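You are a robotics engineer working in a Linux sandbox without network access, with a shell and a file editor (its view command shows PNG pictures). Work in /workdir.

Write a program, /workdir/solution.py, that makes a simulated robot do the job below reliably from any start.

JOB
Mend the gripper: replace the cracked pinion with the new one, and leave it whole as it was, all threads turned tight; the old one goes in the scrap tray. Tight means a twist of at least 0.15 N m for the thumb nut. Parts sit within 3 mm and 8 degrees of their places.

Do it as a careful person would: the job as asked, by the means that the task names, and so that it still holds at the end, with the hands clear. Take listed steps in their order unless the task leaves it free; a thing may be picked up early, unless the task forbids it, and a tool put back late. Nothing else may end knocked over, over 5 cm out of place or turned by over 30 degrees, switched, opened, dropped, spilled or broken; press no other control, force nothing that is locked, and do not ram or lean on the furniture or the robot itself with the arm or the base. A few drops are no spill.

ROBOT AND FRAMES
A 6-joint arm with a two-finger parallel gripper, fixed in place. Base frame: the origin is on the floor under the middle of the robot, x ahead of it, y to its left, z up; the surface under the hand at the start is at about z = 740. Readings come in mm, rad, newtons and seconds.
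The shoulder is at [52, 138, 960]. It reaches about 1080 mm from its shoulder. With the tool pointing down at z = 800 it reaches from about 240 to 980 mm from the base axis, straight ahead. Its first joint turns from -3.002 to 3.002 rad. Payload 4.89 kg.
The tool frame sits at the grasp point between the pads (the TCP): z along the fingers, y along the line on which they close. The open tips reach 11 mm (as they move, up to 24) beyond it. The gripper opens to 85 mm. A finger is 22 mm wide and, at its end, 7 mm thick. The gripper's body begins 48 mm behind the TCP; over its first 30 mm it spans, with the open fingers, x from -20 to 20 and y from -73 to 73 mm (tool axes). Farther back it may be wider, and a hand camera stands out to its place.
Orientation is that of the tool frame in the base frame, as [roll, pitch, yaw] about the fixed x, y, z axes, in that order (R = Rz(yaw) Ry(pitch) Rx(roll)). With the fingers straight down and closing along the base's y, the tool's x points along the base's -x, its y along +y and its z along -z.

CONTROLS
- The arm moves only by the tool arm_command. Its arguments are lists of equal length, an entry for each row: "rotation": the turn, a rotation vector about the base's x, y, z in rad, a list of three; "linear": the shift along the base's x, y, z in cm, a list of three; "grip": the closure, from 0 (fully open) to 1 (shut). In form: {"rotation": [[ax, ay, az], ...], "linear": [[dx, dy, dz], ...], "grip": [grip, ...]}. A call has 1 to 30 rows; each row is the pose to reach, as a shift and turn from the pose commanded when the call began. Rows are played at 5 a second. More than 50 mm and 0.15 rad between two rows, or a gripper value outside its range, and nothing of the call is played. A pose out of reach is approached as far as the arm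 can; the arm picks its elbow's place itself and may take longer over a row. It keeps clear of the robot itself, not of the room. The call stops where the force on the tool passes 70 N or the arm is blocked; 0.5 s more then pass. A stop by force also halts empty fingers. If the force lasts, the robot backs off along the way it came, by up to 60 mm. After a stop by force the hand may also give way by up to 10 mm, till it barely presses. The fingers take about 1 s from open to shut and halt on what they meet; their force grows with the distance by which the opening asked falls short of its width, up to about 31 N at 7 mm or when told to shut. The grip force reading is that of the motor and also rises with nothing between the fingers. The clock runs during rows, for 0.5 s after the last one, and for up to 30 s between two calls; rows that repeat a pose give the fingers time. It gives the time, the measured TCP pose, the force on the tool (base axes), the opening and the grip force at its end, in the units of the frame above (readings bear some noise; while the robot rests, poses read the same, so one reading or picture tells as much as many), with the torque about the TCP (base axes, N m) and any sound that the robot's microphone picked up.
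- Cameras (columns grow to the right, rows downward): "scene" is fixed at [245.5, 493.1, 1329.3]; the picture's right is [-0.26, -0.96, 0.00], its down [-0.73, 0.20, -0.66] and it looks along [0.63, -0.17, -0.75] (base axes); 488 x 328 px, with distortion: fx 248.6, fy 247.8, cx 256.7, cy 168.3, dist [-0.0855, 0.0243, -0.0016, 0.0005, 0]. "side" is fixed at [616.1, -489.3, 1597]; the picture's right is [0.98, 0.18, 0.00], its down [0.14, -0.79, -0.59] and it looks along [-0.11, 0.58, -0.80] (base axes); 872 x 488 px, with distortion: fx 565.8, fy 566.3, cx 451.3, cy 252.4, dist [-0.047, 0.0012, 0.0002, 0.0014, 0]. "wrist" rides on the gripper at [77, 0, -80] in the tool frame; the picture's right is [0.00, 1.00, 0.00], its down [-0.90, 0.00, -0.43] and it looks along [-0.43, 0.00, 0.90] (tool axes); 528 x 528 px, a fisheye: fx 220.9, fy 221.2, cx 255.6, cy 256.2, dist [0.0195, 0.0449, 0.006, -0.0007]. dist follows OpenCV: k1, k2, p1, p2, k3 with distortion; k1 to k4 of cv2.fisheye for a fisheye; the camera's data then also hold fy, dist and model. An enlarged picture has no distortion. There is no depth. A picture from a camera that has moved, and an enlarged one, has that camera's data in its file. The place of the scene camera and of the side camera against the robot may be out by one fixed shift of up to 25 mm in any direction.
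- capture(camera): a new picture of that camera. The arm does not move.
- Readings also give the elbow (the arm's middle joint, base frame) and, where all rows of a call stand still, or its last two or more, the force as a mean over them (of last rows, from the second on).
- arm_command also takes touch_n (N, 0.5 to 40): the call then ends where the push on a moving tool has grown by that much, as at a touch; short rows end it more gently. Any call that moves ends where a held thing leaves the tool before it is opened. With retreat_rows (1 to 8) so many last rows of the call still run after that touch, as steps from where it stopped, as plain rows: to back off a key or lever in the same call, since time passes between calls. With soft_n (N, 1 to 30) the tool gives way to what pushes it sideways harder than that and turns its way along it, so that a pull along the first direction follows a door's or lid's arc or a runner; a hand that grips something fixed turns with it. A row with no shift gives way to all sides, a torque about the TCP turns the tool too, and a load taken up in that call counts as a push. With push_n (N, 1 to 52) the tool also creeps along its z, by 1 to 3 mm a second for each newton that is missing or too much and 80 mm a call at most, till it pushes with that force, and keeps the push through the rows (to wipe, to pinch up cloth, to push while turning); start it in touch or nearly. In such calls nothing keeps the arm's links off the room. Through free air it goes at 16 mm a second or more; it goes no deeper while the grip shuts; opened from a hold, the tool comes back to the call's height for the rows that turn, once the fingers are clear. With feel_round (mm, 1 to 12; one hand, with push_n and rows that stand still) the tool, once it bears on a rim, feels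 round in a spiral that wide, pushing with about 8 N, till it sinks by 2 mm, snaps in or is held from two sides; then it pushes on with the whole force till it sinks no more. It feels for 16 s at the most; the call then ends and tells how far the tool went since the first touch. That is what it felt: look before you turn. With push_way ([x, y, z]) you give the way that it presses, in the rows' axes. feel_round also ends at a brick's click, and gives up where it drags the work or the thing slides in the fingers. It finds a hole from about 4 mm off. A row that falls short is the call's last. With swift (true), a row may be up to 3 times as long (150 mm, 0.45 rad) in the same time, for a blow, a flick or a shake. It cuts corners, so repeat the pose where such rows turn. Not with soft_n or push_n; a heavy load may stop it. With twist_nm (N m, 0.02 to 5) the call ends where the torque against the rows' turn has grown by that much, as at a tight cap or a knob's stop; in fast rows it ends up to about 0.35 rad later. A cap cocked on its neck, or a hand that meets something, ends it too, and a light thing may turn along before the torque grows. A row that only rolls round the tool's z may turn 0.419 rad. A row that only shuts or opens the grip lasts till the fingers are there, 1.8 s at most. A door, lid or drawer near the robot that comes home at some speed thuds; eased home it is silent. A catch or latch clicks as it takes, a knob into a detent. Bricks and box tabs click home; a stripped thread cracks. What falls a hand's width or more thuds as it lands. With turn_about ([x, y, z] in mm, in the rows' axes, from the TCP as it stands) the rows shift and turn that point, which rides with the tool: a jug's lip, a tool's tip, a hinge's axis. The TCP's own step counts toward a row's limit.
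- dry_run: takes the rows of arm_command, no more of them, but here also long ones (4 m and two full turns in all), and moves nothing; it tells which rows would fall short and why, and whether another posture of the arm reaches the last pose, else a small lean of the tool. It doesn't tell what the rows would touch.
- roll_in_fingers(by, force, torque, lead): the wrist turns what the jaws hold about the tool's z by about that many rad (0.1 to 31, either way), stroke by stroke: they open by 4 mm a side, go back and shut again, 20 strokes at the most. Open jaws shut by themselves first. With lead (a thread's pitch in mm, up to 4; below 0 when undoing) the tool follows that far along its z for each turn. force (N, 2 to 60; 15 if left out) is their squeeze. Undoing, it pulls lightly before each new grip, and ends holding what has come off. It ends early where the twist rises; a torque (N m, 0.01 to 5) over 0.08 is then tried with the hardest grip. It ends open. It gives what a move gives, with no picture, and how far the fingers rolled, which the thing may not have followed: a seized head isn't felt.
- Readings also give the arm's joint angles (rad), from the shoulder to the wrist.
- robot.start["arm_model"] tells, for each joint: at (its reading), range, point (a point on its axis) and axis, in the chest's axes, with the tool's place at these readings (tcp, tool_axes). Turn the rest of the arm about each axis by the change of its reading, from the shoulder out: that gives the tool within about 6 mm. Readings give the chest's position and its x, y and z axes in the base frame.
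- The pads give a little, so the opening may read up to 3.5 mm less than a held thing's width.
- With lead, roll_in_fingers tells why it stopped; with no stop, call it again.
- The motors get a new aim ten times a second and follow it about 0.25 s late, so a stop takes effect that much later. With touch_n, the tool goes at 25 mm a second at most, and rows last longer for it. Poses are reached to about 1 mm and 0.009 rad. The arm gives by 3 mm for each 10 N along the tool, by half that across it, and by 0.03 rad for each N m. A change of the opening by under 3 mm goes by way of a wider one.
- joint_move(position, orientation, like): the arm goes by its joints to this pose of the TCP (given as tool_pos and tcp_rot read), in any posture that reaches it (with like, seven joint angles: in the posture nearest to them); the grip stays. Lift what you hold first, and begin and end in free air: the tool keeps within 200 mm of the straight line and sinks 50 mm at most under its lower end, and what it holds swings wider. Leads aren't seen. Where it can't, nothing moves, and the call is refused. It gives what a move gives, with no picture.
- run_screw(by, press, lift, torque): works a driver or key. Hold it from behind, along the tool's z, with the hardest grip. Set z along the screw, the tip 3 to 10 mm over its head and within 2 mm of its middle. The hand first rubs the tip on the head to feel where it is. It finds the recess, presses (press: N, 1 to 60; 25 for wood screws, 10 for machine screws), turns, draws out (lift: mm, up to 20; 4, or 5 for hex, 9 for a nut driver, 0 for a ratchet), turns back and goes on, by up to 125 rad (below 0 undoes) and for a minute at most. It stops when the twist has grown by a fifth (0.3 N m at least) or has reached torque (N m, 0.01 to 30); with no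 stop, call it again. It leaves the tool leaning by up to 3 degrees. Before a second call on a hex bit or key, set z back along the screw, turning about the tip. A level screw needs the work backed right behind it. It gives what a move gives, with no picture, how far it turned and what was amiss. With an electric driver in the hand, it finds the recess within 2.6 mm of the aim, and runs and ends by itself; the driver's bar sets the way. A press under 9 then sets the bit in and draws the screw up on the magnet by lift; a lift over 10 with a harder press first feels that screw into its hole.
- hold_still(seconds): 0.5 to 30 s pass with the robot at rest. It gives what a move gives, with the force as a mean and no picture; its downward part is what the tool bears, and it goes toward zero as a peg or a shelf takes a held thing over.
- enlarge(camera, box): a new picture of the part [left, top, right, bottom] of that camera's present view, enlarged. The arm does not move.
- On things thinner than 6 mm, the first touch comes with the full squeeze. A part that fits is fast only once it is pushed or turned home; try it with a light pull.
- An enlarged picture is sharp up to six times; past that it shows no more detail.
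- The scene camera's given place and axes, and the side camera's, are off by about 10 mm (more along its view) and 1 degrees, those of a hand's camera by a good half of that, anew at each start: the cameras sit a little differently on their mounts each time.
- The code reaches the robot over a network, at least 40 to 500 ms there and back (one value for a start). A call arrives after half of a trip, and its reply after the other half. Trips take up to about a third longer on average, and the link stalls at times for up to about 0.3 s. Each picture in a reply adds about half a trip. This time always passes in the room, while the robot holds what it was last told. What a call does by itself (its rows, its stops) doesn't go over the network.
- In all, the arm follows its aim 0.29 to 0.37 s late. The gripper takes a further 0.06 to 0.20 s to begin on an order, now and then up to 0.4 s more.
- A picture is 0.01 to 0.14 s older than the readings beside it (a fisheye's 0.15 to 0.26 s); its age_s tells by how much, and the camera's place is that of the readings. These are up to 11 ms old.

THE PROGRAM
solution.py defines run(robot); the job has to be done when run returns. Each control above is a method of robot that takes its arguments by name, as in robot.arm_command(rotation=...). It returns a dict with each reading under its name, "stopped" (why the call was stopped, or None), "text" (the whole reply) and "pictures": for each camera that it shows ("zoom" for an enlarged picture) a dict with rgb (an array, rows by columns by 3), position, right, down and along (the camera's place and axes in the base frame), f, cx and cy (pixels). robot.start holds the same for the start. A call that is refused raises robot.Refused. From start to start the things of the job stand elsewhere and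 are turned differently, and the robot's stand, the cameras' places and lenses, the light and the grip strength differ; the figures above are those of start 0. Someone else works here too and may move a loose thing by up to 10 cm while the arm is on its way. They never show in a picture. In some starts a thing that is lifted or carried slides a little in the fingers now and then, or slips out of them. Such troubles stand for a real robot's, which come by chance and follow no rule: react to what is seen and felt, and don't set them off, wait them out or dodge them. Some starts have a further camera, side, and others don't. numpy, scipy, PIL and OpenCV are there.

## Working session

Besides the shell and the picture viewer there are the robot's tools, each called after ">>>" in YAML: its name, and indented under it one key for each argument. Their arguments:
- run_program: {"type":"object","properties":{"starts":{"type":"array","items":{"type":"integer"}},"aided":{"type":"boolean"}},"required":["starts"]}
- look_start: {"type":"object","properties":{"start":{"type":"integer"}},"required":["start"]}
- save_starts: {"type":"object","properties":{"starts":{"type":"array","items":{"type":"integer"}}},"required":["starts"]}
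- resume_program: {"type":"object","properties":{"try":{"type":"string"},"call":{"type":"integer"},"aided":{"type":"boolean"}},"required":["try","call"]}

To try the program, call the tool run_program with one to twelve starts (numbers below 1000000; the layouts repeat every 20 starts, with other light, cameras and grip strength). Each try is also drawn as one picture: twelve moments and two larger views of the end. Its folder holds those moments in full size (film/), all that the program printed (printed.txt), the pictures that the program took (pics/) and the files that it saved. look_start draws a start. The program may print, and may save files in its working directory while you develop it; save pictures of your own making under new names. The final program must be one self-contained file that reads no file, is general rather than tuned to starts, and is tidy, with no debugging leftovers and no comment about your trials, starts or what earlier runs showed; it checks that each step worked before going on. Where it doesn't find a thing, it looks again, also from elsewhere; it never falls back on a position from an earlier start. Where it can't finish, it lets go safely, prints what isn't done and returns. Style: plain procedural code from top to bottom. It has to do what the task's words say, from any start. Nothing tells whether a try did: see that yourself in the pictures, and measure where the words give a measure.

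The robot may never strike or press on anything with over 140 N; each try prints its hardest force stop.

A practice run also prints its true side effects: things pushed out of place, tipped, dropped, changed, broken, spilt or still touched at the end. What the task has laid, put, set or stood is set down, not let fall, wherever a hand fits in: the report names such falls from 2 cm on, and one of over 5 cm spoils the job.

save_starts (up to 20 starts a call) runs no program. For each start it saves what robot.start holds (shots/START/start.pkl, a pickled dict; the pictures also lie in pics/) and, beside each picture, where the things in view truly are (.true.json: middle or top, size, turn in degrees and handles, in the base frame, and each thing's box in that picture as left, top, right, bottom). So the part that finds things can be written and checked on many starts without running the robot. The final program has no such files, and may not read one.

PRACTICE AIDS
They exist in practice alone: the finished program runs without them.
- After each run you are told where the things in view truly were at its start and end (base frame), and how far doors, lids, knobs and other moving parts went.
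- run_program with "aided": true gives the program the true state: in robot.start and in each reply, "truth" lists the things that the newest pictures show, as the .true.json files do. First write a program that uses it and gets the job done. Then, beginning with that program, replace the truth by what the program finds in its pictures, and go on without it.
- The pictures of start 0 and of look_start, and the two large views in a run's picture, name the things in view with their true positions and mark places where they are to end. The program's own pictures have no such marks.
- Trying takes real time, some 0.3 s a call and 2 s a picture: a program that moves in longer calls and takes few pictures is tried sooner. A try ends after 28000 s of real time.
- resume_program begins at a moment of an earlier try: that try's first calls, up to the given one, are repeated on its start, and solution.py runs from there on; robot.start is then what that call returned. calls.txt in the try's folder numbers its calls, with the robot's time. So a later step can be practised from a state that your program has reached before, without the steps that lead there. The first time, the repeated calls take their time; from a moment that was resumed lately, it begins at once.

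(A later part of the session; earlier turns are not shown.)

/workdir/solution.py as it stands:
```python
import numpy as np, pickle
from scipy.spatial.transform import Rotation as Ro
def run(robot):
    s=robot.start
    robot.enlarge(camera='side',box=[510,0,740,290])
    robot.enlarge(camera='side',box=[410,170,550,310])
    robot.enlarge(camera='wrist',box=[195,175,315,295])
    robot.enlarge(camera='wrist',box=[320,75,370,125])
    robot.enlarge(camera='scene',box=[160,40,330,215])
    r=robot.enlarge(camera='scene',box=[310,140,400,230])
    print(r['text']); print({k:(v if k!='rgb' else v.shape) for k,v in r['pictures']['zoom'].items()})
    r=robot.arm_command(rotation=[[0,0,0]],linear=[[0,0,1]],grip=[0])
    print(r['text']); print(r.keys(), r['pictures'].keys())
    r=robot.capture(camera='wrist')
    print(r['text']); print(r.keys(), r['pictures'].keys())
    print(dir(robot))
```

>>> run_program:
  starts: [0]
  aided: true

```text
start 0: the program ran to its end; ended at 3 s after 8 calls; force stops 0; side effects: none; picture: runs/002_start0/film.png
truly, at the start (base frame, mm): gripper jaw middle [552.0, 156.0, 815.0], turned -45.0 degrees; gripper jaw middle [594.0, 141.0, 815.0], turned 135.0 degrees; new pinion middle [323.0, 320.0, 752.0], turned -69.0 degrees; bearing bridge middle [573.0, 148.0, 832.0], turned -45.0 degrees; thumb nut middle [536.0, 112.0, 835.0], turned -45.0 degrees; thumb nut middle [610.0, 185.0, 835.0], turned -45.0 degrees; cracked pinion middle [573.0, 148.0, 797.0], turned -45.0 degrees; scrap top [820.0, -99.0, 744.0], turned -48.0 degrees; leaflet middle [798.0, 355.0, 873.0], turned -63.0 degrees
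truly, at the end (base frame, mm): gripper jaw middle [552.0, 156.0, 815.0], turned -45.0 degrees; gripper jaw middle [594.0, 141.0, 815.0], turned 135.0 degrees; new pinion middle [323.0, 320.0, 752.0], turned -69.0 degrees; spacer bush middle [573.0, 148.0, 815.0], turned -45.0 degrees; bearing bridge middle [573.0, 148.0, 832.0], turned -45.0 degrees; thumb nut middle [536.0, 112.0, 835.0], turned -45.0 degrees; thumb nut middle [610.0, 185.0, 835.0], turned -45.0 degrees; cracked pinion middle [573.0, 148.0, 797.0], turned -45.0 degrees; scrap top [820.0, -99.0, 744.0], turned -48.0 degrees; leaflet middle [798.0, 355.0, 873.0], turned -63.0 degrees
3.51 times; it has an f, cx and cy of its own
{'position': array([ 245.5,  493.1, 1329.3]), 'right': array([-0.2644, -0.9644,  0.    ]), 'down': array([-0.7262,  0.1991, -0.6581]), 'along': array([ 0.6346, -0.174 , -0.753 ]), 'f': 873.7, 'cx': -110.2, 'cy': 101.9, 'age_s': 0.064, 'rgb': (327, 488, 3)}
clock: 2.5
tool_pos: [512.0, 161.8, 1093.0]
tcp_rot: [-3.141, 0.0, 3.142]
force: [0.1, 0.1, 0.2]
ft_torque: [0.01, 0.0, -0.03]
grip_width: 85.1
finger_force: 0.1
joint angles: [0.061, -0.066, 0.0, 1.763, 1.696, 1.571, 0.061]
elbow: [30.2, 3.4, 1384.9]
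joints allow a turn about the tool's z of: [2.967, -2.967]
chest position: [0.0, 0.1, 960.1]
chest axes: [[1.0, 0.0, 0.0], [0.0, 1.0, 0.0], [0.0, 0.0, 1.0]]
dict_keys(['stopped', 'text', 'clock', 'tool_pos', 'tcp_rot', 'force', 'ft_torque', 'grip_width', 'finger_force', 'joint angles', 'elbow', "joints allow a turn about the tool's z of", 'chest position', 'chest axes', 'truth', 'pictures']) dict_keys([])
taken
dict_keys(['stopped', 'text', 'taken', 'truth', 'pictures']) dict_keys(['wrist'])
['Refused', '__class__', '__delattr__', '__dict__', '__dir__', '__doc__', '__eq__', '__firstlineno__', '__format__', '__ge__', '__getattr__', '__getattribute__', '__getstate__', '__gt__', '__hash__', '__init__', '__init_subclass__', '__le__', '__lt__', '__module__', '__ne__', '__new__', '__reduce__', '__reduce_ex__', '__repr__', '__setattr__', '__sizeof__', '__static_attributes__', '__str__', '__subclasshook__', '__weakref__', '_answer', '_n', 'start']
```

```bash
cd /workdir; ls -R runs/002_start0 | head -40; cat runs/002_start0/calls.txt; cat runs/002_start0/printed.txt | head -5
```

```text
runs/002_start0:
calls.txt
film
film.png
pics
printed.txt
solution.py

runs/002_start0/film:
00_0s.png
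01_0s.png
02_0s.png
03_0s.png
04_0s.png
05_0s.png
06_3s.png
07_3s.png
08_3s.png
09_3s.png
10_3s.png
11_3s.png

runs/002_start0/pics:
000_scene.json
000_scene.png
000_side.json
000_side.png
000_wrist.json
000_wrist.png
001_zoom.json
001_zoom.png
002_zoom.json
002_zoom.png
003_zoom.json
003_zoom.png
004_zoom.json
004_zoom.png
005_zoom.json
005_zoom.png
006_zoom.json
1 0.1 s enlarge
2 0.4 s enlarge
3 0.7 s enlarge
4 0.9 s enlarge
5 1.1 s enlarge
6 1.4 s enlarge
7 2.5 s arm_command
8 2.6 s capture
3.51 times; it has an f, cx and cy of its own
{'position': array([ 245.5,  493.1, 1329.3]), 'right': array([-0.2644, -0.9644,  0.    ]), 'down': array([-0.7262,  0.1991, -0.6581]), 'along': array([ 0.6346, -0.174 , -0.753 ]), 'f': 873.7, 'cx': -110.2, 'cy': 101.9, 'age_s': 0.064, 'rgb': (327, 488, 3)}
clock: 2.5
tool_pos: [512.0, 161.8, 1093.0]
tcp_rot: [-3.141, 0.0, 3.142]
```

View /workdir/runs/002_start0/pics/001_zoom.png

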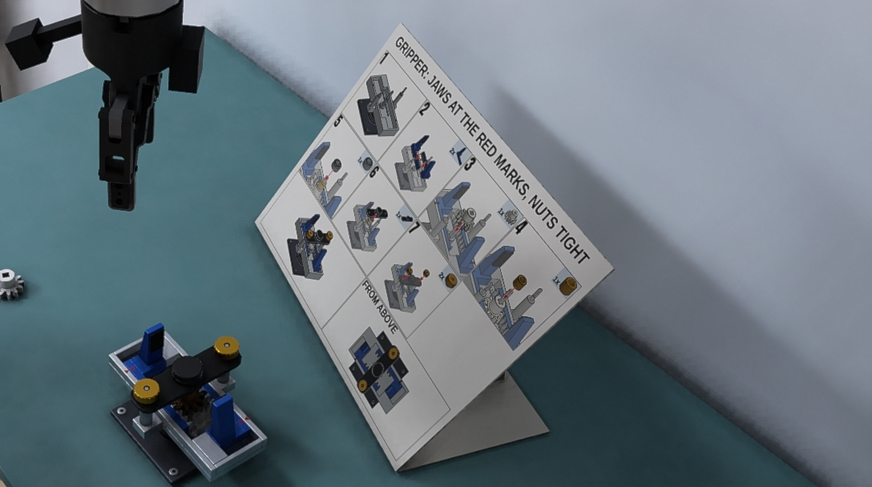

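View /workdir/runs/002_start0/pics/002_zoom.png

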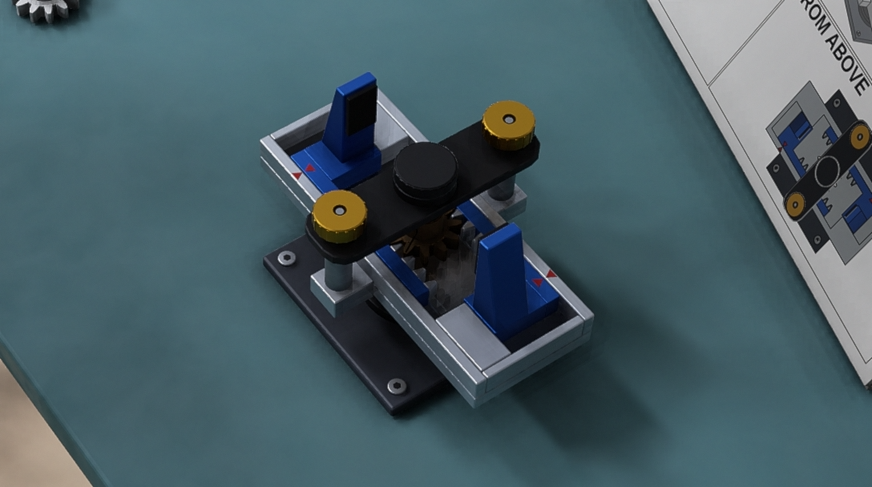

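View /workdir/runs/002_start0/pics/003_zoom.png

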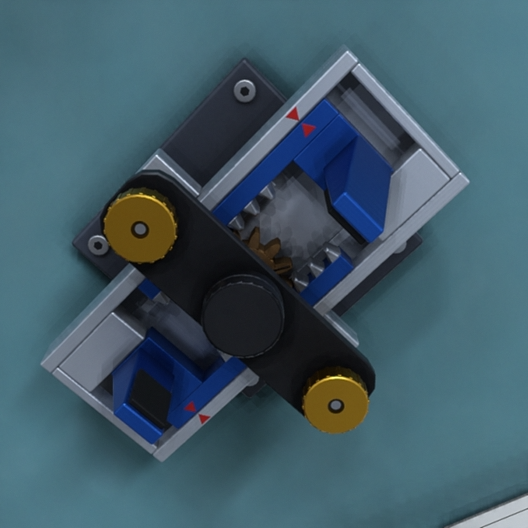

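```bash
cd /workdir; cat runs/002_start0/pics/003_zoom.json; echo; cat runs/002_start0/pics/004_zoom.json
```

```text
{"position": [435.1, 161.9, 1162.3], "right": [-0.0013, 1.0, 0.0014], "down": [0.9022, 0.0006, 0.4314], "along": [0.4314, 0.0019, -0.9022], "f": 909.3, "cx": 266.5, "cy": 359.9, "age_s": 0.166}
{"position": [435.1, 161.8, 1162.3], "right": [-0.0013, 1.0, 0.0014], "down": [0.9022, 0.0006, 0.4314], "along": [0.4314, 0.0018, -0.9022], "f": 1228.0, "cx": -373.8, "cy": 1365.9, "age_s": 0.182}
```

```bash
cd /workdir; cat > lib0.py <<'E'
import numpy as np, pickle, cv2
from scipy.spatial.transform import Rotation as Ro
class S: pass
st=S()
def init(robot):
    st.robot=robot; st.r=robot.start
    st.p=np.array(st.r['tool_pos'],float); st.R=Ro.from_euler('xyz',st.r['tcp_rot']); st.g=0.0; st.n=0
def down(yaw,pitch=0):
    return Ro.from_euler('z',yaw,degrees=True)*Ro.from_euler('y',pitch,degrees=True)*Ro.from_matrix(np.diag([-1.,1,-1]))
def go(p=None,R=None,g=None,step=40,rstep=0.14,hold=0,**kw):
    p=st.p if p is None else np.array(p,float); R=st.R if R is None else R
    g=st.g if g is None else g
    d=p-st.p; w=(R*st.R.inv()).as_rotvec()
    n=int(max(1,np.ceil(np.linalg.norm(d)/step),np.ceil(np.linalg.norm(w)/rstep)))
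    k=0
    while k<n:
        m=min(n-k,30-hold)
        f=[(i+1)/n for i in range(m)]
        if k+m==n: f+= [f[-1]]*hold
        st.r=st.robot.arm_command(rotation=[list(w*a) for a in f],linear=[list(d*a/10) for a in f],grip=[g]*len(f),**kw)
        k+=m
        if st.r['stopped']: break
    st.g=g
    if st.r['stopped']:
        print('stopped',st.r['stopped'])
        st.p=np.array(st.r['tool_pos'],float); st.R=Ro.from_euler('xyz',st.r['tcp_rot'])
    else: st.p=p; st.R=R
    return st.r
def project(c,P):
    P=np.atleast_2d(P)-c['position']
    X=np.stack([P@c['right'],P@c['down'],P@c['along']],1)
    if c.get('model')=='fisheye':
        r=np.hypot(X[:,0],X[:,1]); t=np.arctan2(r,X[:,2]); k=c['dist']
        td=t*(1+k[0]*t**2+k[1]*t**4+k[2]*t**6+k[3]*t**8)
        u=X[:,:2]*(td/np.maximum(r,1e-9))[:,None]
    else:
        u=X[:,:2]/X[:,2:]
        if 'dist' in c:
            k=c['dist']; r2=(u**2).sum(1); x,y=u.T
            f=1+k[0]*r2+k[1]*r2**2+k[4]*r2**3
            u=np.stack([x*f+2*k[2]*x*y+k[3]*(r2+2*x*x),y*f+k[2]*(r2+2*y*y)+2*k[3]*x*y],1)
    return u*[c['f'],c.get('fy',c['f'])]+[c['cx'],c['cy']]
def wristcam():
    c=dict(st.robot.start['pictures']['wrist']); R=Ro.from_euler('xyz',st.r['tcp_rot'])
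    c['position']=np.array(st.r['tool_pos'])+R.apply([77,0,-80]); c['right']=R.apply([0,1,0]); c['down']=R.apply([-.9021,0,-.4315]); c['along']=R.apply([-.4315,0,.9021])
    return c
def zoom(P,rad,name=None,cam='wrist'):
    c=wristcam() if cam=='wrist' else st.robot.start['pictures'][cam]
    u=project(c,P)[0]; h=max(rad*c['f']/np.linalg.norm(np.array(P)-c['position']),10)
    H,W=c['rgb'].shape[:2]
    box=[int(max(0,u[0]-h)),int(max(0,u[1]-h)),int(min(W,u[0]+h)),int(min(H,u[1]+h))]
    z=st.robot.enlarge(camera=cam,box=box)['pictures']['zoom']
    if name:
        z['tool_pos']=st.r['tool_pos']; z['tcp_rot']=st.r['tcp_rot']; z['box']=box
        pickle.dump(z,open(name+'.pkl','wb')); cv2.imwrite(name+'.png',z['rgb'][...,::-1])
    return z
def look(P,R,dist,ang=0):
    a=np.radians(25.56+ang)
    dirn=R.apply([-np.sin(a),0,np.cos(a)])
    return np.array(P)-dirn*dist-R.apply([77,0,-80])
E
cat lib0.py > solution.py; cat >> solution.py <<'E'
def run(robot):
    init(robot)
    L=np.array([778,345,873.]); 
    R=down(27,-40)
    go(look(L,R,330,-15),R,hold=2)
    print(st.r['text'])
    robot.capture(camera='wrist')
    ex=np.array([np.cos(np.radians(-63)),np.sin(np.radians(-63)),0]); up=np.array([0.891*0.4,0.454*0.4,0.917])
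    zoom(L,230,'leaf')
    for i,(a,b) in enumerate([(-130,60),(0,60),(130,60),(-130,-60),(0,-60),(130,-60)]):
        zoom(L+a*ex+b*up,85,f'leaf{i}')
    C=np.array([573,148,810.])
    go([520,130,1020],down(0))
    for i,yaw in enumerate([45,0,-45,-90,-135]):
        R=down(yaw)
        go(look(C,R,230,-20),R,hold=2); print(st.r['tool_pos'],st.r['joint angles'])
        zoom(C,100,f'top{i}')
    go([520,130,1000],down(45))
    R=down(45,-45); go(look(C,R,260,-10),R,hold=2);print(st.r['tool_pos'],st.r['joint angles'])
    zoom(C,100,'obl0');zoom(C,40,'obl0z')
    go([520,130,1000],down(45))
    R=down(-45,-35); go(look(C,R,260,-10),R,hold=2);print(st.r['tool_pos'],st.r['joint angles'])
    zoom(C,100,'obl1');zoom(C,40,'obl1z')
    go([400,300,950],down(0))
    N=np.array([323,320,760.]); R=down(45); go(look(N,R,160,-20),R,hold=2); zoom(N,30,'new0')
    R=down(45,-25); go(look(N,R,180,0),R,hold=2); zoom(N,30,'new1')
E
```

```text
(no output)
```

>>> run_program:
  starts: [0]
  aided: true

```text
start 0: the program ran to its end; ended at 42 s after 33 calls; force stops 0; side effects: none; picture: runs/003_start0/film.png
truly, at the start (base frame, mm): gripper jaw middle [552.0, 156.0, 815.0], turned -45.0 degrees; gripper jaw middle [594.0, 141.0, 815.0], turned 135.0 degrees; new pinion middle [323.0, 320.0, 752.0], turned -69.0 degrees; bearing bridge middle [573.0, 148.0, 832.0], turned -45.0 degrees; thumb nut middle [536.0, 112.0, 835.0], turned -45.0 degrees; thumb nut middle [610.0, 185.0, 835.0], turned -45.0 degrees; cracked pinion middle [573.0, 148.0, 797.0], turned -45.0 degrees; scrap top [820.0, -99.0, 744.0], turned -48.0 degrees; leaflet middle [798.0, 355.0, 873.0], turned -63.0 degrees
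truly, at the end (base frame, mm): gripper jaw middle [552.0, 156.0, 815.0], turned -45.0 degrees; gripper jaw middle [594.0, 141.0, 815.0], turned 135.0 degrees; new pinion middle [323.0, 320.0, 752.0], turned -69.0 degrees; spacer bush middle [573.0, 148.0, 815.0], turned -45.0 degrees; bearing bridge middle [573.0, 148.0, 832.0], turned -45.0 degrees; thumb nut middle [536.0, 112.0, 835.0], turned -45.0 degrees; thumb nut middle [610.0, 185.0, 835.0], turned -45.0 degrees; cracked pinion middle [573.0, 148.0, 797.0], turned -45.0 degrees; scrap top [820.0, -99.0, 744.0], turned -48.0 degrees
clock: 2.4
tool_pos: [648.7, 278.9, 1072.3]
tcp_rot: [-3.14, 0.698, -2.665]
force: [0.4, 0.0, -0.7]
mean force: [0.76, 0.49, 0.42]
ft_torque: [0.01, 0.0, -0.02]
grip_width: 85.1
finger_force: 0.0
joint angles: [0.159, 0.127, 0.0, 1.939, 2.74, 1.372, -0.246]
elbow: [112.6, 15.0, 1382.1]
joints allow a turn about the tool's z of: [3.316, -2.793]
chest position: [0.0, 0.1, 960.1]
chest axes: [[1.0, 0.0, 0.0], [0.0, 1.0, 0.0], [0.0, 0.0, 1.0]]
[610.9, 186.4, 959.3] [0.093, 0.267, 0.0, 1.749, 2.014, 1.567, -0.691]
[628.8, 147.9, 959.5] [0.023, 0.279, 0.0, 1.733, 2.012, 1.566, 0.021]
[611.8, 109.6, 958.5] [-0.044, 0.223, 0.0, 1.808, 2.035, 1.571, 0.742]
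[573.4, 93.3, 959.5] [-0.082, 0.133, 0.0, 1.915, 2.044, 1.567, 1.489]
[534.5, 110.1, 959.1] [-0.051, 0.051, 0.0, 2.007, 2.059, 1.571, 2.304]
[490.4, 66.8, 935.6] [-0.613, -0.192, 0.0, 2.583, 2.557, 0.803, -1.333]
[507.2, 213.5, 953.4] [0.438, 0.122, 0.0, 2.152, 2.51, 2.14, 1.152]
```

```bash
cd /workdir; ls runs/003_start0; cat > mont.py <<'E'
import sys,cv2,numpy as np
out,cols,size=sys.argv[1],int(sys.argv[2]),int(sys.argv[3])
ims=[]
for f in sys.argv[4:]:
    a=cv2.imread(f)
    if a is None: continue
    s=size/max(a.shape[:2]); a=cv2.resize(a,None,fx=s,fy=s,interpolation=cv2.INTER_AREA if s<1 else cv2.INTER_CUBIC)
    b=np.zeros((size,size,3),np.uint8); b[:a.shape[0],:a.shape[1]]=a[:size,:size]
    cv2.putText(b,'/'.join(f.split('/')[-3:]).replace('runs/','').replace('pics/','').replace('.png',''),(3,12),0,0.42,(0,255,255),1); ims.append(b)
while len(ims)%cols: ims.append(np.zeros_like(ims[0]))
cv2.imwrite(out,np.vstack([np.hstack(ims[i:i+cols]) for i in range(0,len(ims),cols)]))
E
D=$(dirname $(find runs/003_start0 -name leaf0.png)); python3 mont.py pics/m.png 3 528 $D/leaf[0-5].png;  python3 mont.py pics/m2.png 3 528 $D/top[0-4].png $D/leaf.png; python3 mont.py pics/m3.png 3 528 $D/obl*.png $D/new*.png
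```

```text
calls.txt
film
film.png
leaf.pkl
leaf.png
leaf0.pkl
leaf0.png
leaf1.pkl
leaf1.png
leaf2.pkl
leaf2.png
leaf3.pkl
leaf3.png
leaf4.pkl
leaf4.png
leaf5.pkl
leaf5.png
new0.pkl
new0.png
new1.pkl
new1.png
obl0.pkl
obl0.png
obl0z.pkl
obl0z.png
obl1.pkl
obl1.png
obl1z.pkl
obl1z.png
pics
printed.txt
solution.py
top0.pkl
top0.png
top1.pkl
top1.png
top2.pkl
top2.png
top3.pkl
top3.png
top4.pkl
top4.png
```

View /workdir/pics/m.png

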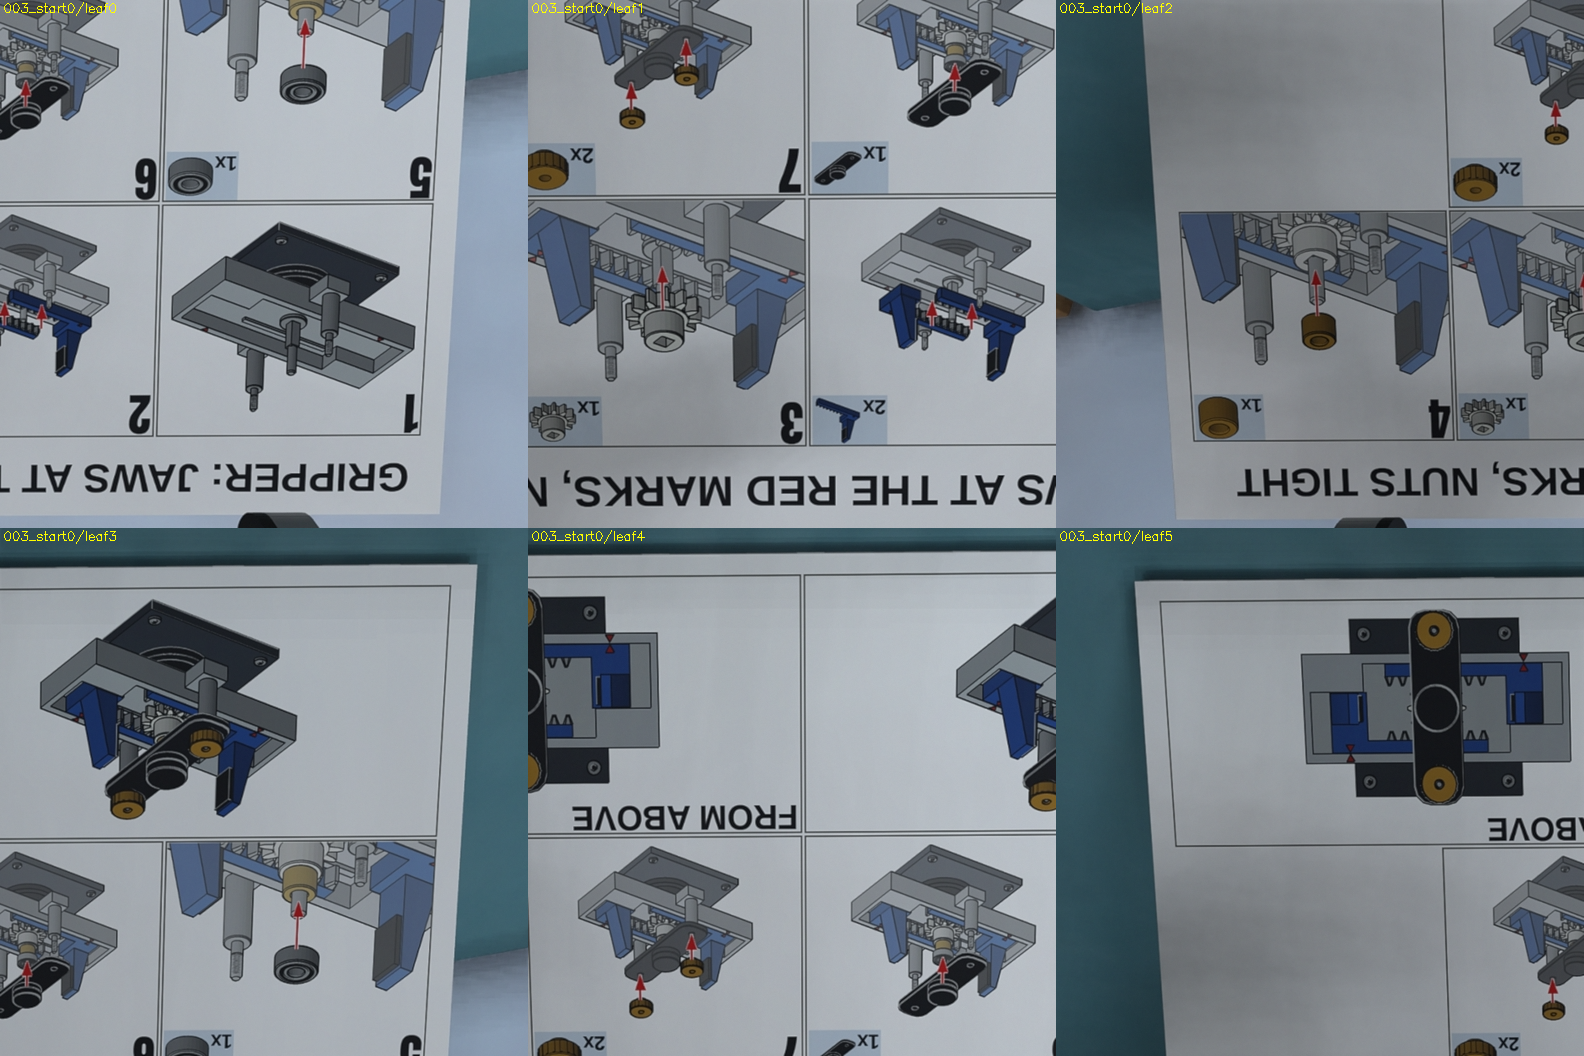

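View /workdir/pics/m2.png

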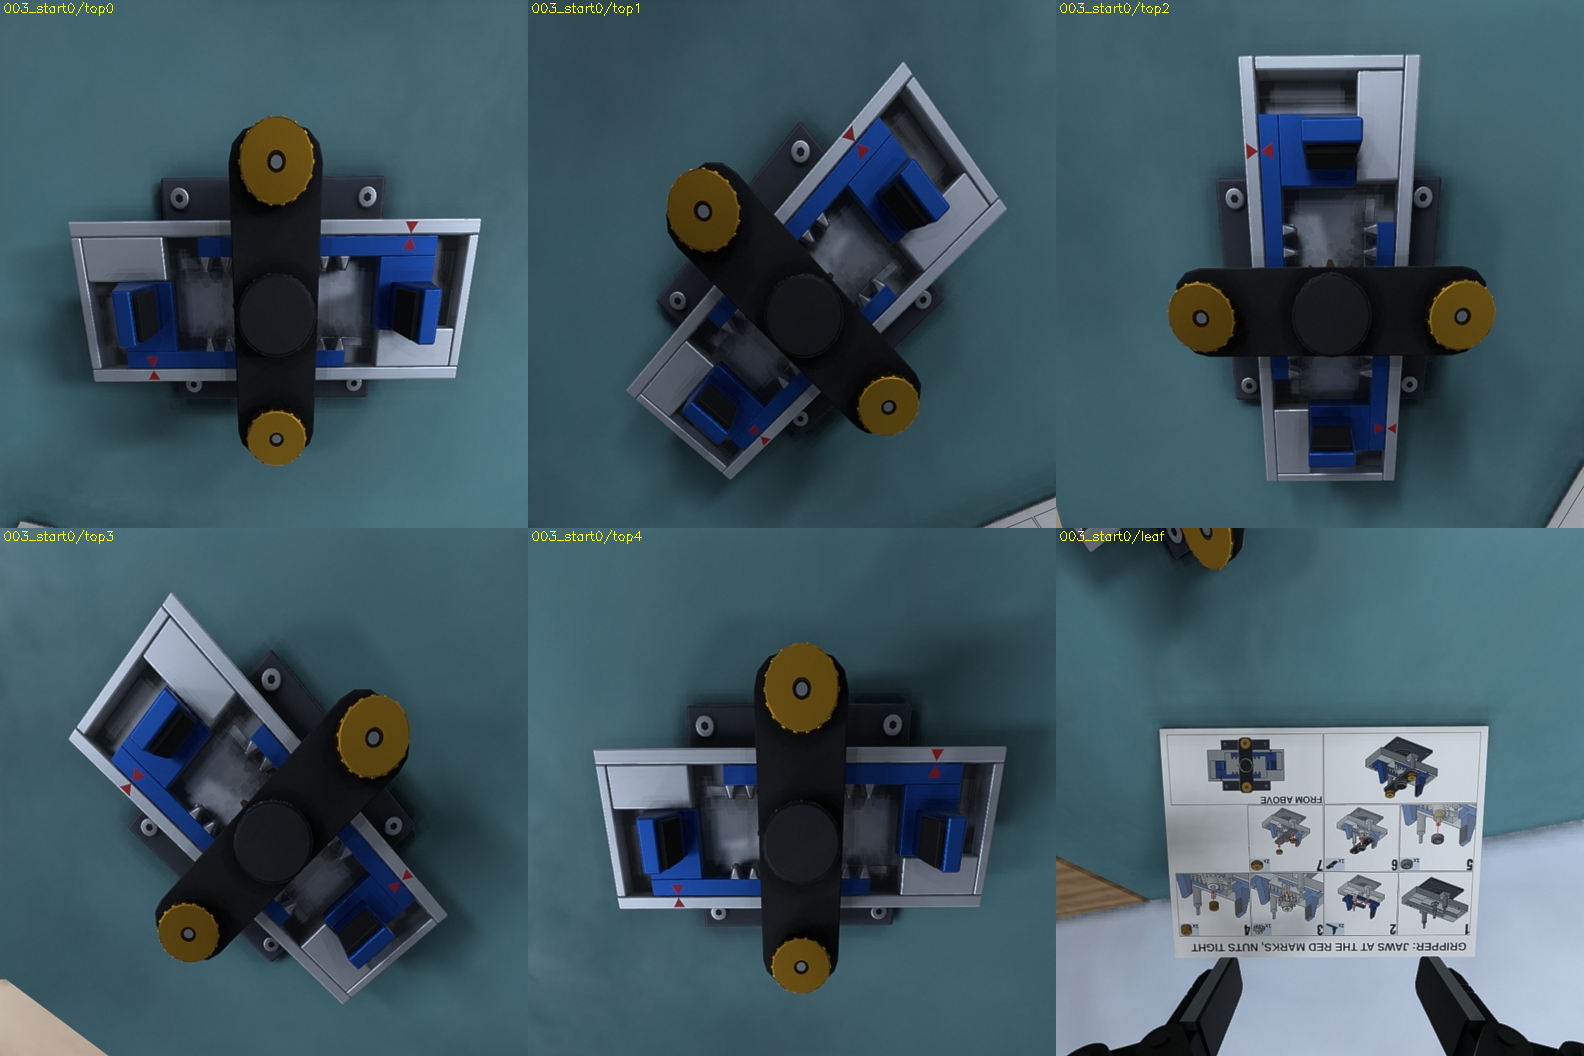

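View /workdir/pics/m3.png

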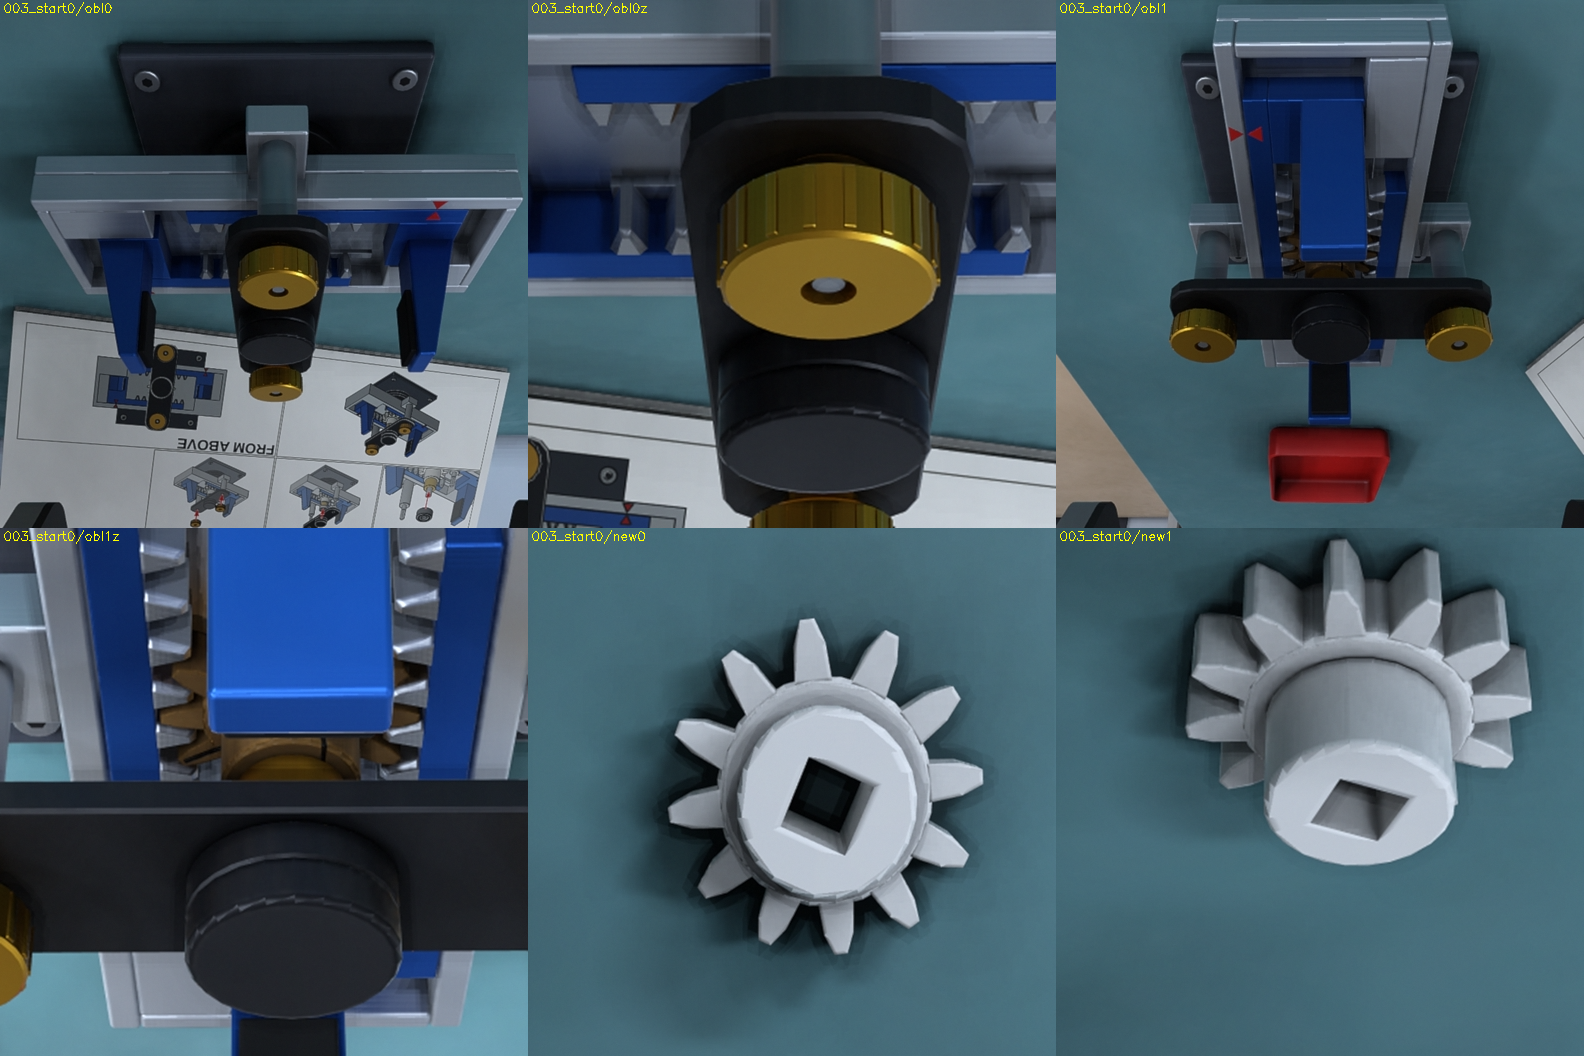

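```bash
cd /workdir; python3 -c "
import cv2,numpy as np
D='runs/003_start0/'
def c(f,b,s):
    a=cv2.imread(D+f)[b[1]:b[3],b[0]:b[2]][::-1,::-1]
    return cv2.resize(a,(700,600),interpolation=cv2.INTER_CUBIC)
M=np.vstack([np.hstack([c('leaf0.png',(160,205,435,440),3),c('leaf1.png',(0,200,280,445),3)]),np.hstack([c('leaf2.png',(120,210,395,440),3),c('leaf3.png',(165,310,435,528),3)])])
cv2.imwrite('pics/m.png',M)
"; python3 -c "
import json
print(json.load(open('/workdir/runs/003_start0/pics/000_side.json')))"; ls runs/003_start0/pics | head -20
```

```text
{'position': [616.1, -489.3, 1597.0], 'right': [0.9842, 0.1769, 0.0], 'down': [0.1423, -0.7919, -0.5938], 'along': [-0.1051, 0.5845, -0.8046], 'f': 565.8, 'cx': 451.3, 'cy': 252.4, 'fy': 566.3, 'dist': [-0.047, 0.0012, 0.0002, 0.0014, 0], 'model': 'radial', 'age_s': 0.102}
000_scene.json
000_scene.png
000_side.json
000_side.png
000_wrist.json
000_wrist.png
002_wrist.json
002_wrist.png
003_zoom.json
003_zoom.png
004_zoom.json
004_zoom.png
005_zoom.json
005_zoom.png
006_zoom.json
006_zoom.png
007_zoom.json
007_zoom.png
008_zoom.json
008_zoom.png
```

View /workdir/pics/m.png

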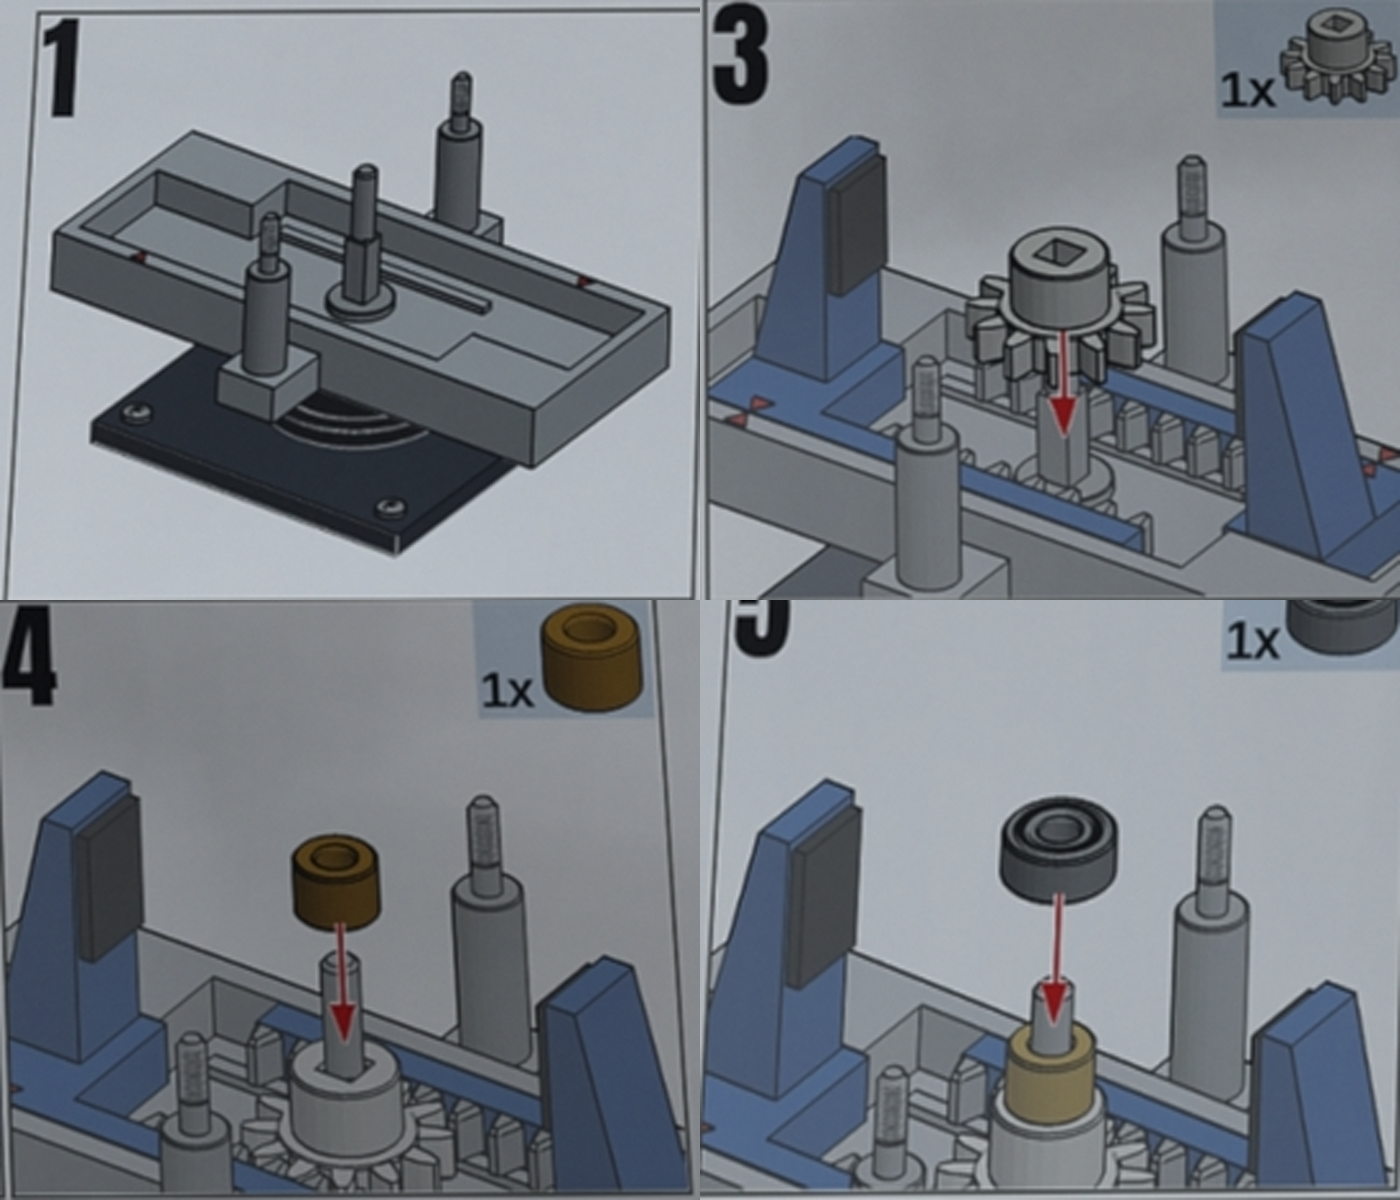

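```bash
cd /workdir; cat > cal0.py <<'E'
import pickle,numpy as np,cv2
from scipy.spatial.transform import Rotation as Ro
from scipy.optimize import least_squares
from lib0 import project
np.set_printoptions(precision=2,suppress=True,linewidth=200)
D='runs/003_start0/'
names=['top0','top1','top2','top3','top4','obl0','obl1']
Z=[pickle.load(open(D+n+'.pkl','rb')) for n in names]
for z in Z:
    R=Ro.from_euler('xyz',z['tcp_rot']).as_matrix(); Rc=np.array([z['right'],z['down'],z['along']]).T
    print(R.T@(z['position']-z['tool_pos']),np.degrees(Ro.from_matrix(R.T@Rc).as_euler('xyz')),z['f'],z['cx'],z['cy'],z['box'],z['rgb'].shape)
C=np.array([573,148,0.]);Rb=Ro.from_euler('z',-45,degrees=True).as_matrix()
def back(z,u,h):
    d=z['right']*(u[0]-z['cx'])/z['f']+z['down']*(u[1]-z['cy'])/z['f']+z['along']
    return z['position']+d*(h-z['position'][2])/d[2]
for z in Z:
    a=z['rgb'].astype(np.float32); r,g,b=a.transpose(2,0,1)
    m=((r>1.7*g)&(r>1.3*b)&(r>50)).astype(np.uint8)
    n,l,s,c=cv2.connectedComponentsWithStats(m)
    print([(int(s[i,4]),(Rb.T@(back(z,c[i],798)-C))[:2]) for i in range(1,n) if 10<s[i,4]<400])
E
python3 cal0.py
```

```text
[ 76.49   0.29 -80.25] [-25.56  -0.06  89.92] 468.3 268.7 480.9 [158, 83, 350, 275] (528, 528, 3)
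[ 76.64   0.37 -80.35] [-25.5    0.01  89.9 ] 468.7 267.2 487.0 [159, 81, 350, 273] (528, 528, 3)
[ 77.13   0.47 -80.05] [-25.5    0.03  89.86] 467.2 268.8 483.5 [158, 82, 350, 274] (528, 528, 3)
[ 77.14   0.64 -80.07] [-25.37   0.04  90.  ] 468.3 265.7 481.8 [159, 83, 351, 274] (528, 528, 3)
[ 77.08   0.05 -80.1 ] [-25.36   0.    90.02] 468.3 265.7 480.6 [159, 83, 351, 275] (528, 528, 3)
[ 76.29  -0.28 -79.72] [-25.57   0.05  89.96] 592.2 269.4 388.6 [169, 133, 339, 303] (528, 528, 3)
[ 76.8    0.52 -80.16] [-25.42   0.16  90.07] 592.2 265.9 388.3 [170, 133, 340, 303] (528, 528, 3)
[(54, array([-65.76, -35.34])), (47, array([-65.85, -27.41])), (40, array([58.07, 25.18])), (39, array([58.1 , 33.12]))]
[(74, array([-66.02, -32.51])), (66, array([-66.14, -24.5 ])), (36, array([57.89, 27.98])), (35, array([57.8 , 36.14]))]
[(71, array([-64.34, -30.26])), (70, array([-64.43, -22.4 ])), (36, array([59.41, 30.13])), (38, array([59.33, 38.28]))]
[(52, array([-61.39, -21.53])), (52, array([-61.37, -29.63])), (49, array([62.38, 39.08])), (45, array([62.43, 30.97]))]
[(71, array([64.44, 37.12])), (63, array([64.49, 28.95])), (29, array([-59.41, -23.55])), (34, array([-59.38, -31.58]))]
[(56, array([-64.93, -39.83])), (45, array([-65.  , -32.07])), (11, array([ 66.85, 644.29])), (12, array([121.71, 807.53]))]
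[(101, array([-67.45, -29.41])), (111, array([-67.48, -21.49]))]
```

```bash
cd /workdir; cat >> cal0.py <<'E'
print('---')
Cn=np.array([77,0,-80.]); a=np.radians(25.5)
Rn=np.array([[0,1,0],[-np.cos(a),0,-np.sin(a)],[-np.sin(a),0,np.cos(a)]]).T
P0=np.array([[-62,-34,798],[-62,-26,798],[62,26,798],[62,34,798],[0,-52,843],[0,52,843.]])
obs=[]
for k,z in enumerate(Z):
    a=z['rgb'].astype(np.float32); r,g,b=a.transpose(2,0,1)
    m=((r>1.7*g)&(r>1.3*b)&(r>50)).astype(np.uint8)
    n,l,s,c=cv2.connectedComponentsWithStats(m)
    for i in range(1,n):
        if not 20<s[i,4]<400: continue
        w=cv2.dilate((l==i).astype(np.uint8),np.ones((3,3)))*np.clip(r-np.maximum(g,b)*1.0,0,None)
        yy,xx=np.nonzero(w); u=np.array([(xx*w[yy,xx]).sum(),(yy*w[yy,xx]).sum()])/w.sum()
        p=(Rb.T@(back(z,u,798)-C))[:2]
        j=(0 if p[0]<0 else 2)
        others=[(Rb.T@(back(z,c[q],798)-C))[:2] for q in range(1,n) if q!=i and 20<s[q,4]<400]
        o=[q for q in others if np.linalg.norm(q-p)<12]
        if not o: continue
        j+=int(p[1]>o[0][1]); obs.append((k,j,u))
    if k<5:
        m=((r>1.8*b)&(g>1.4*b)&(r>60)).astype(np.uint8)
        cs,h=cv2.findContours(m,cv2.RETR_CCOMP,cv2.CHAIN_APPROX_NONE)
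        for cc,hh in zip(cs,h[0]):
            if hh[3]>=0 and cv2.contourArea(cc)>60:
                u=np.array(cv2.fitEllipse(cc)[0]); p=Rb.T@(back(z,u,843)-C); obs.append((k,4+int(p[1]>0),u))
def cam(z,x):
    Rc=np.array([z['right'],z['down'],z['along']]).T
    Rt=Rc@Rn.T
    c=dict(z); c['position']=z['position']+Rt@x[:3]; R2=Rc@Ro.from_rotvec(x[3:6]/100).as_matrix()
    c['right'],c['down'],c['along']=R2.T; c['f']=z['f']*(1+x[6]/100)
    return c
def res(x,pr=True):
    P=x[7:].reshape(-1,3)@Rb.T+C
    cs=[cam(z,x) for z in Z]
    return np.concatenate([project(cs[k],P[j])[0]-u for k,j,u in obs]+[x[:3]/30,x[3:7]/3])
s=least_squares(res,np.r_[np.zeros(7),P0.ravel()])
print(s.x[:7]); print(s.x[7:].reshape(-1,3)); print(np.sqrt(np.diag(np.linalg.inv(s.jac.T@s.jac)))[:10]*s.fun.std()); print(s.fun.std())
for (k,j,u),e in zip(obs,s.fun[:-7].reshape(-1,2)): print(k,j,e,end='; ')
E
python3 cal0.py | sed -n '/---/,$p'
```

```text
---
[ -0.84  -3.15 -14.44  -0.04  -0.43   0.88  -0.29]
[[-66.57 -34.81 798.47]
 [-66.57 -26.35 798.48]
 [ 65.41  28.1  798.28]
 [ 65.47  36.66 798.18]
 [ -0.7  -53.22 849.62]
 [ -0.43  54.81 849.94]]
[0.9  0.21 3.67 0.25 0.09 0.12 0.32 0.75 0.38 0.71]
0.2457275894602943
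0 0 [-0.14  0.08]; 0 1 [-0.17 -0.03]; 0 2 [-0.04 -0.06]; 0 3 [0.03 0.  ]; 0 5 [-0.11  0.03]; 0 4 [-0.3  -0.03]; 1 0 [0.26 0.05]; 1 1 [0.15 0.08]; 1 2 [0.17 0.02]; 1 3 [ 0.13 -0.04]; 1 5 [0.17 0.05]; 1 4 [ 0.28 -0.06]; 2 0 [0.33 0.05]; 2 1 [0.39 0.06]; 2 2 [0.19 0.13]; 2 3 [0.2  0.11]; 2 4 [ 0.29 -0.  ]; 2 5 [0.2  0.14]; 3 1 [-0.64 -0.1 ]; 3 0 [-0.54  0.06]; 3 3 [-0.57  0.06]; 3 2 [-0.54  0.08]; 3 4 [-0.63  0.04]; 3 5 [-0.73 -0.04]; 4 3 [ 0.31 -0.16]; 4 2 [ 0.21 -0.17]; 4 1 [ 0.24 -0.12]; 4 0 [ 0.41 -0.15]; 4 4 [0.33 0.03]; 4 5 [ 0.37 -0.16]; 5 0 [ 0.21 -0.16]; 5 1 [ 0.   -0.15]; 6 0 [-0.19  0.2 ]; 6 1 [-0.19  0.16]; 
```

```bash
cd /workdir; cat lib0.py > solution.py; cat >> solution.py <<'E'
def run(robot):
    init(robot)
    np.set_printoptions(precision=2,suppress=True,linewidth=200)
    C=np.array([573,148,810.])
    def rep(t,r=None):
        r=r or st.r
        print(t,r['clock'],np.array(r['tool_pos'])-st.p,np.degrees((Ro.from_euler('xyz',r['tcp_rot'])*st.R.inv()).as_rotvec()),r['force'],r.get('mean force'),r['ft_torque'],r['grip_width'])
    k=0
    R=down(0); P=look(C,R,200,-20)
    for d in [(0,0,20),(20,0,0),(-20,0,0),(0,20,0),(0,-20,0),(0,0,-20)]:
        go(P+d,R); go(P,R); rep('arr')
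        if k==0: zoom(C,95,f'v{k}');k+=1
        st.r=robot.hold_still(seconds=1); rep('held')
        zoom(C,95,f'v{k}');k+=1
    for i in range(1,8):
        go(P+[0.2*i,0,0]); rep('step')
    for i in range(1,8):
        go(P+[1.4,0.2*i,0]); rep('step')
    for yaw,pitch,dist in [(120,0,200),(90,0,200),(60,0,200),(30,0,200),(-30,0,200),(-60,0,200),(-90,0,200),(-120,0,200),(0,-25,220),(0,20,220),(0,0,300),(90,-25,220),(90,15,220)]:
        R=down(yaw,pitch); go(look(C,R,dist,-20),R); st.r=robot.hold_still(seconds=1); rep('view')
        zoom(C,95,f'v{k}');k+=1
    R=down(0); go(P,R)
    for g in [0.3,0.5,0.7,1.0]:
        go(g=g,hold=6); rep('grip'); print(st.r['finger_force'])
    robot.capture(camera='wrist')
E
```

```text
(no output)
```

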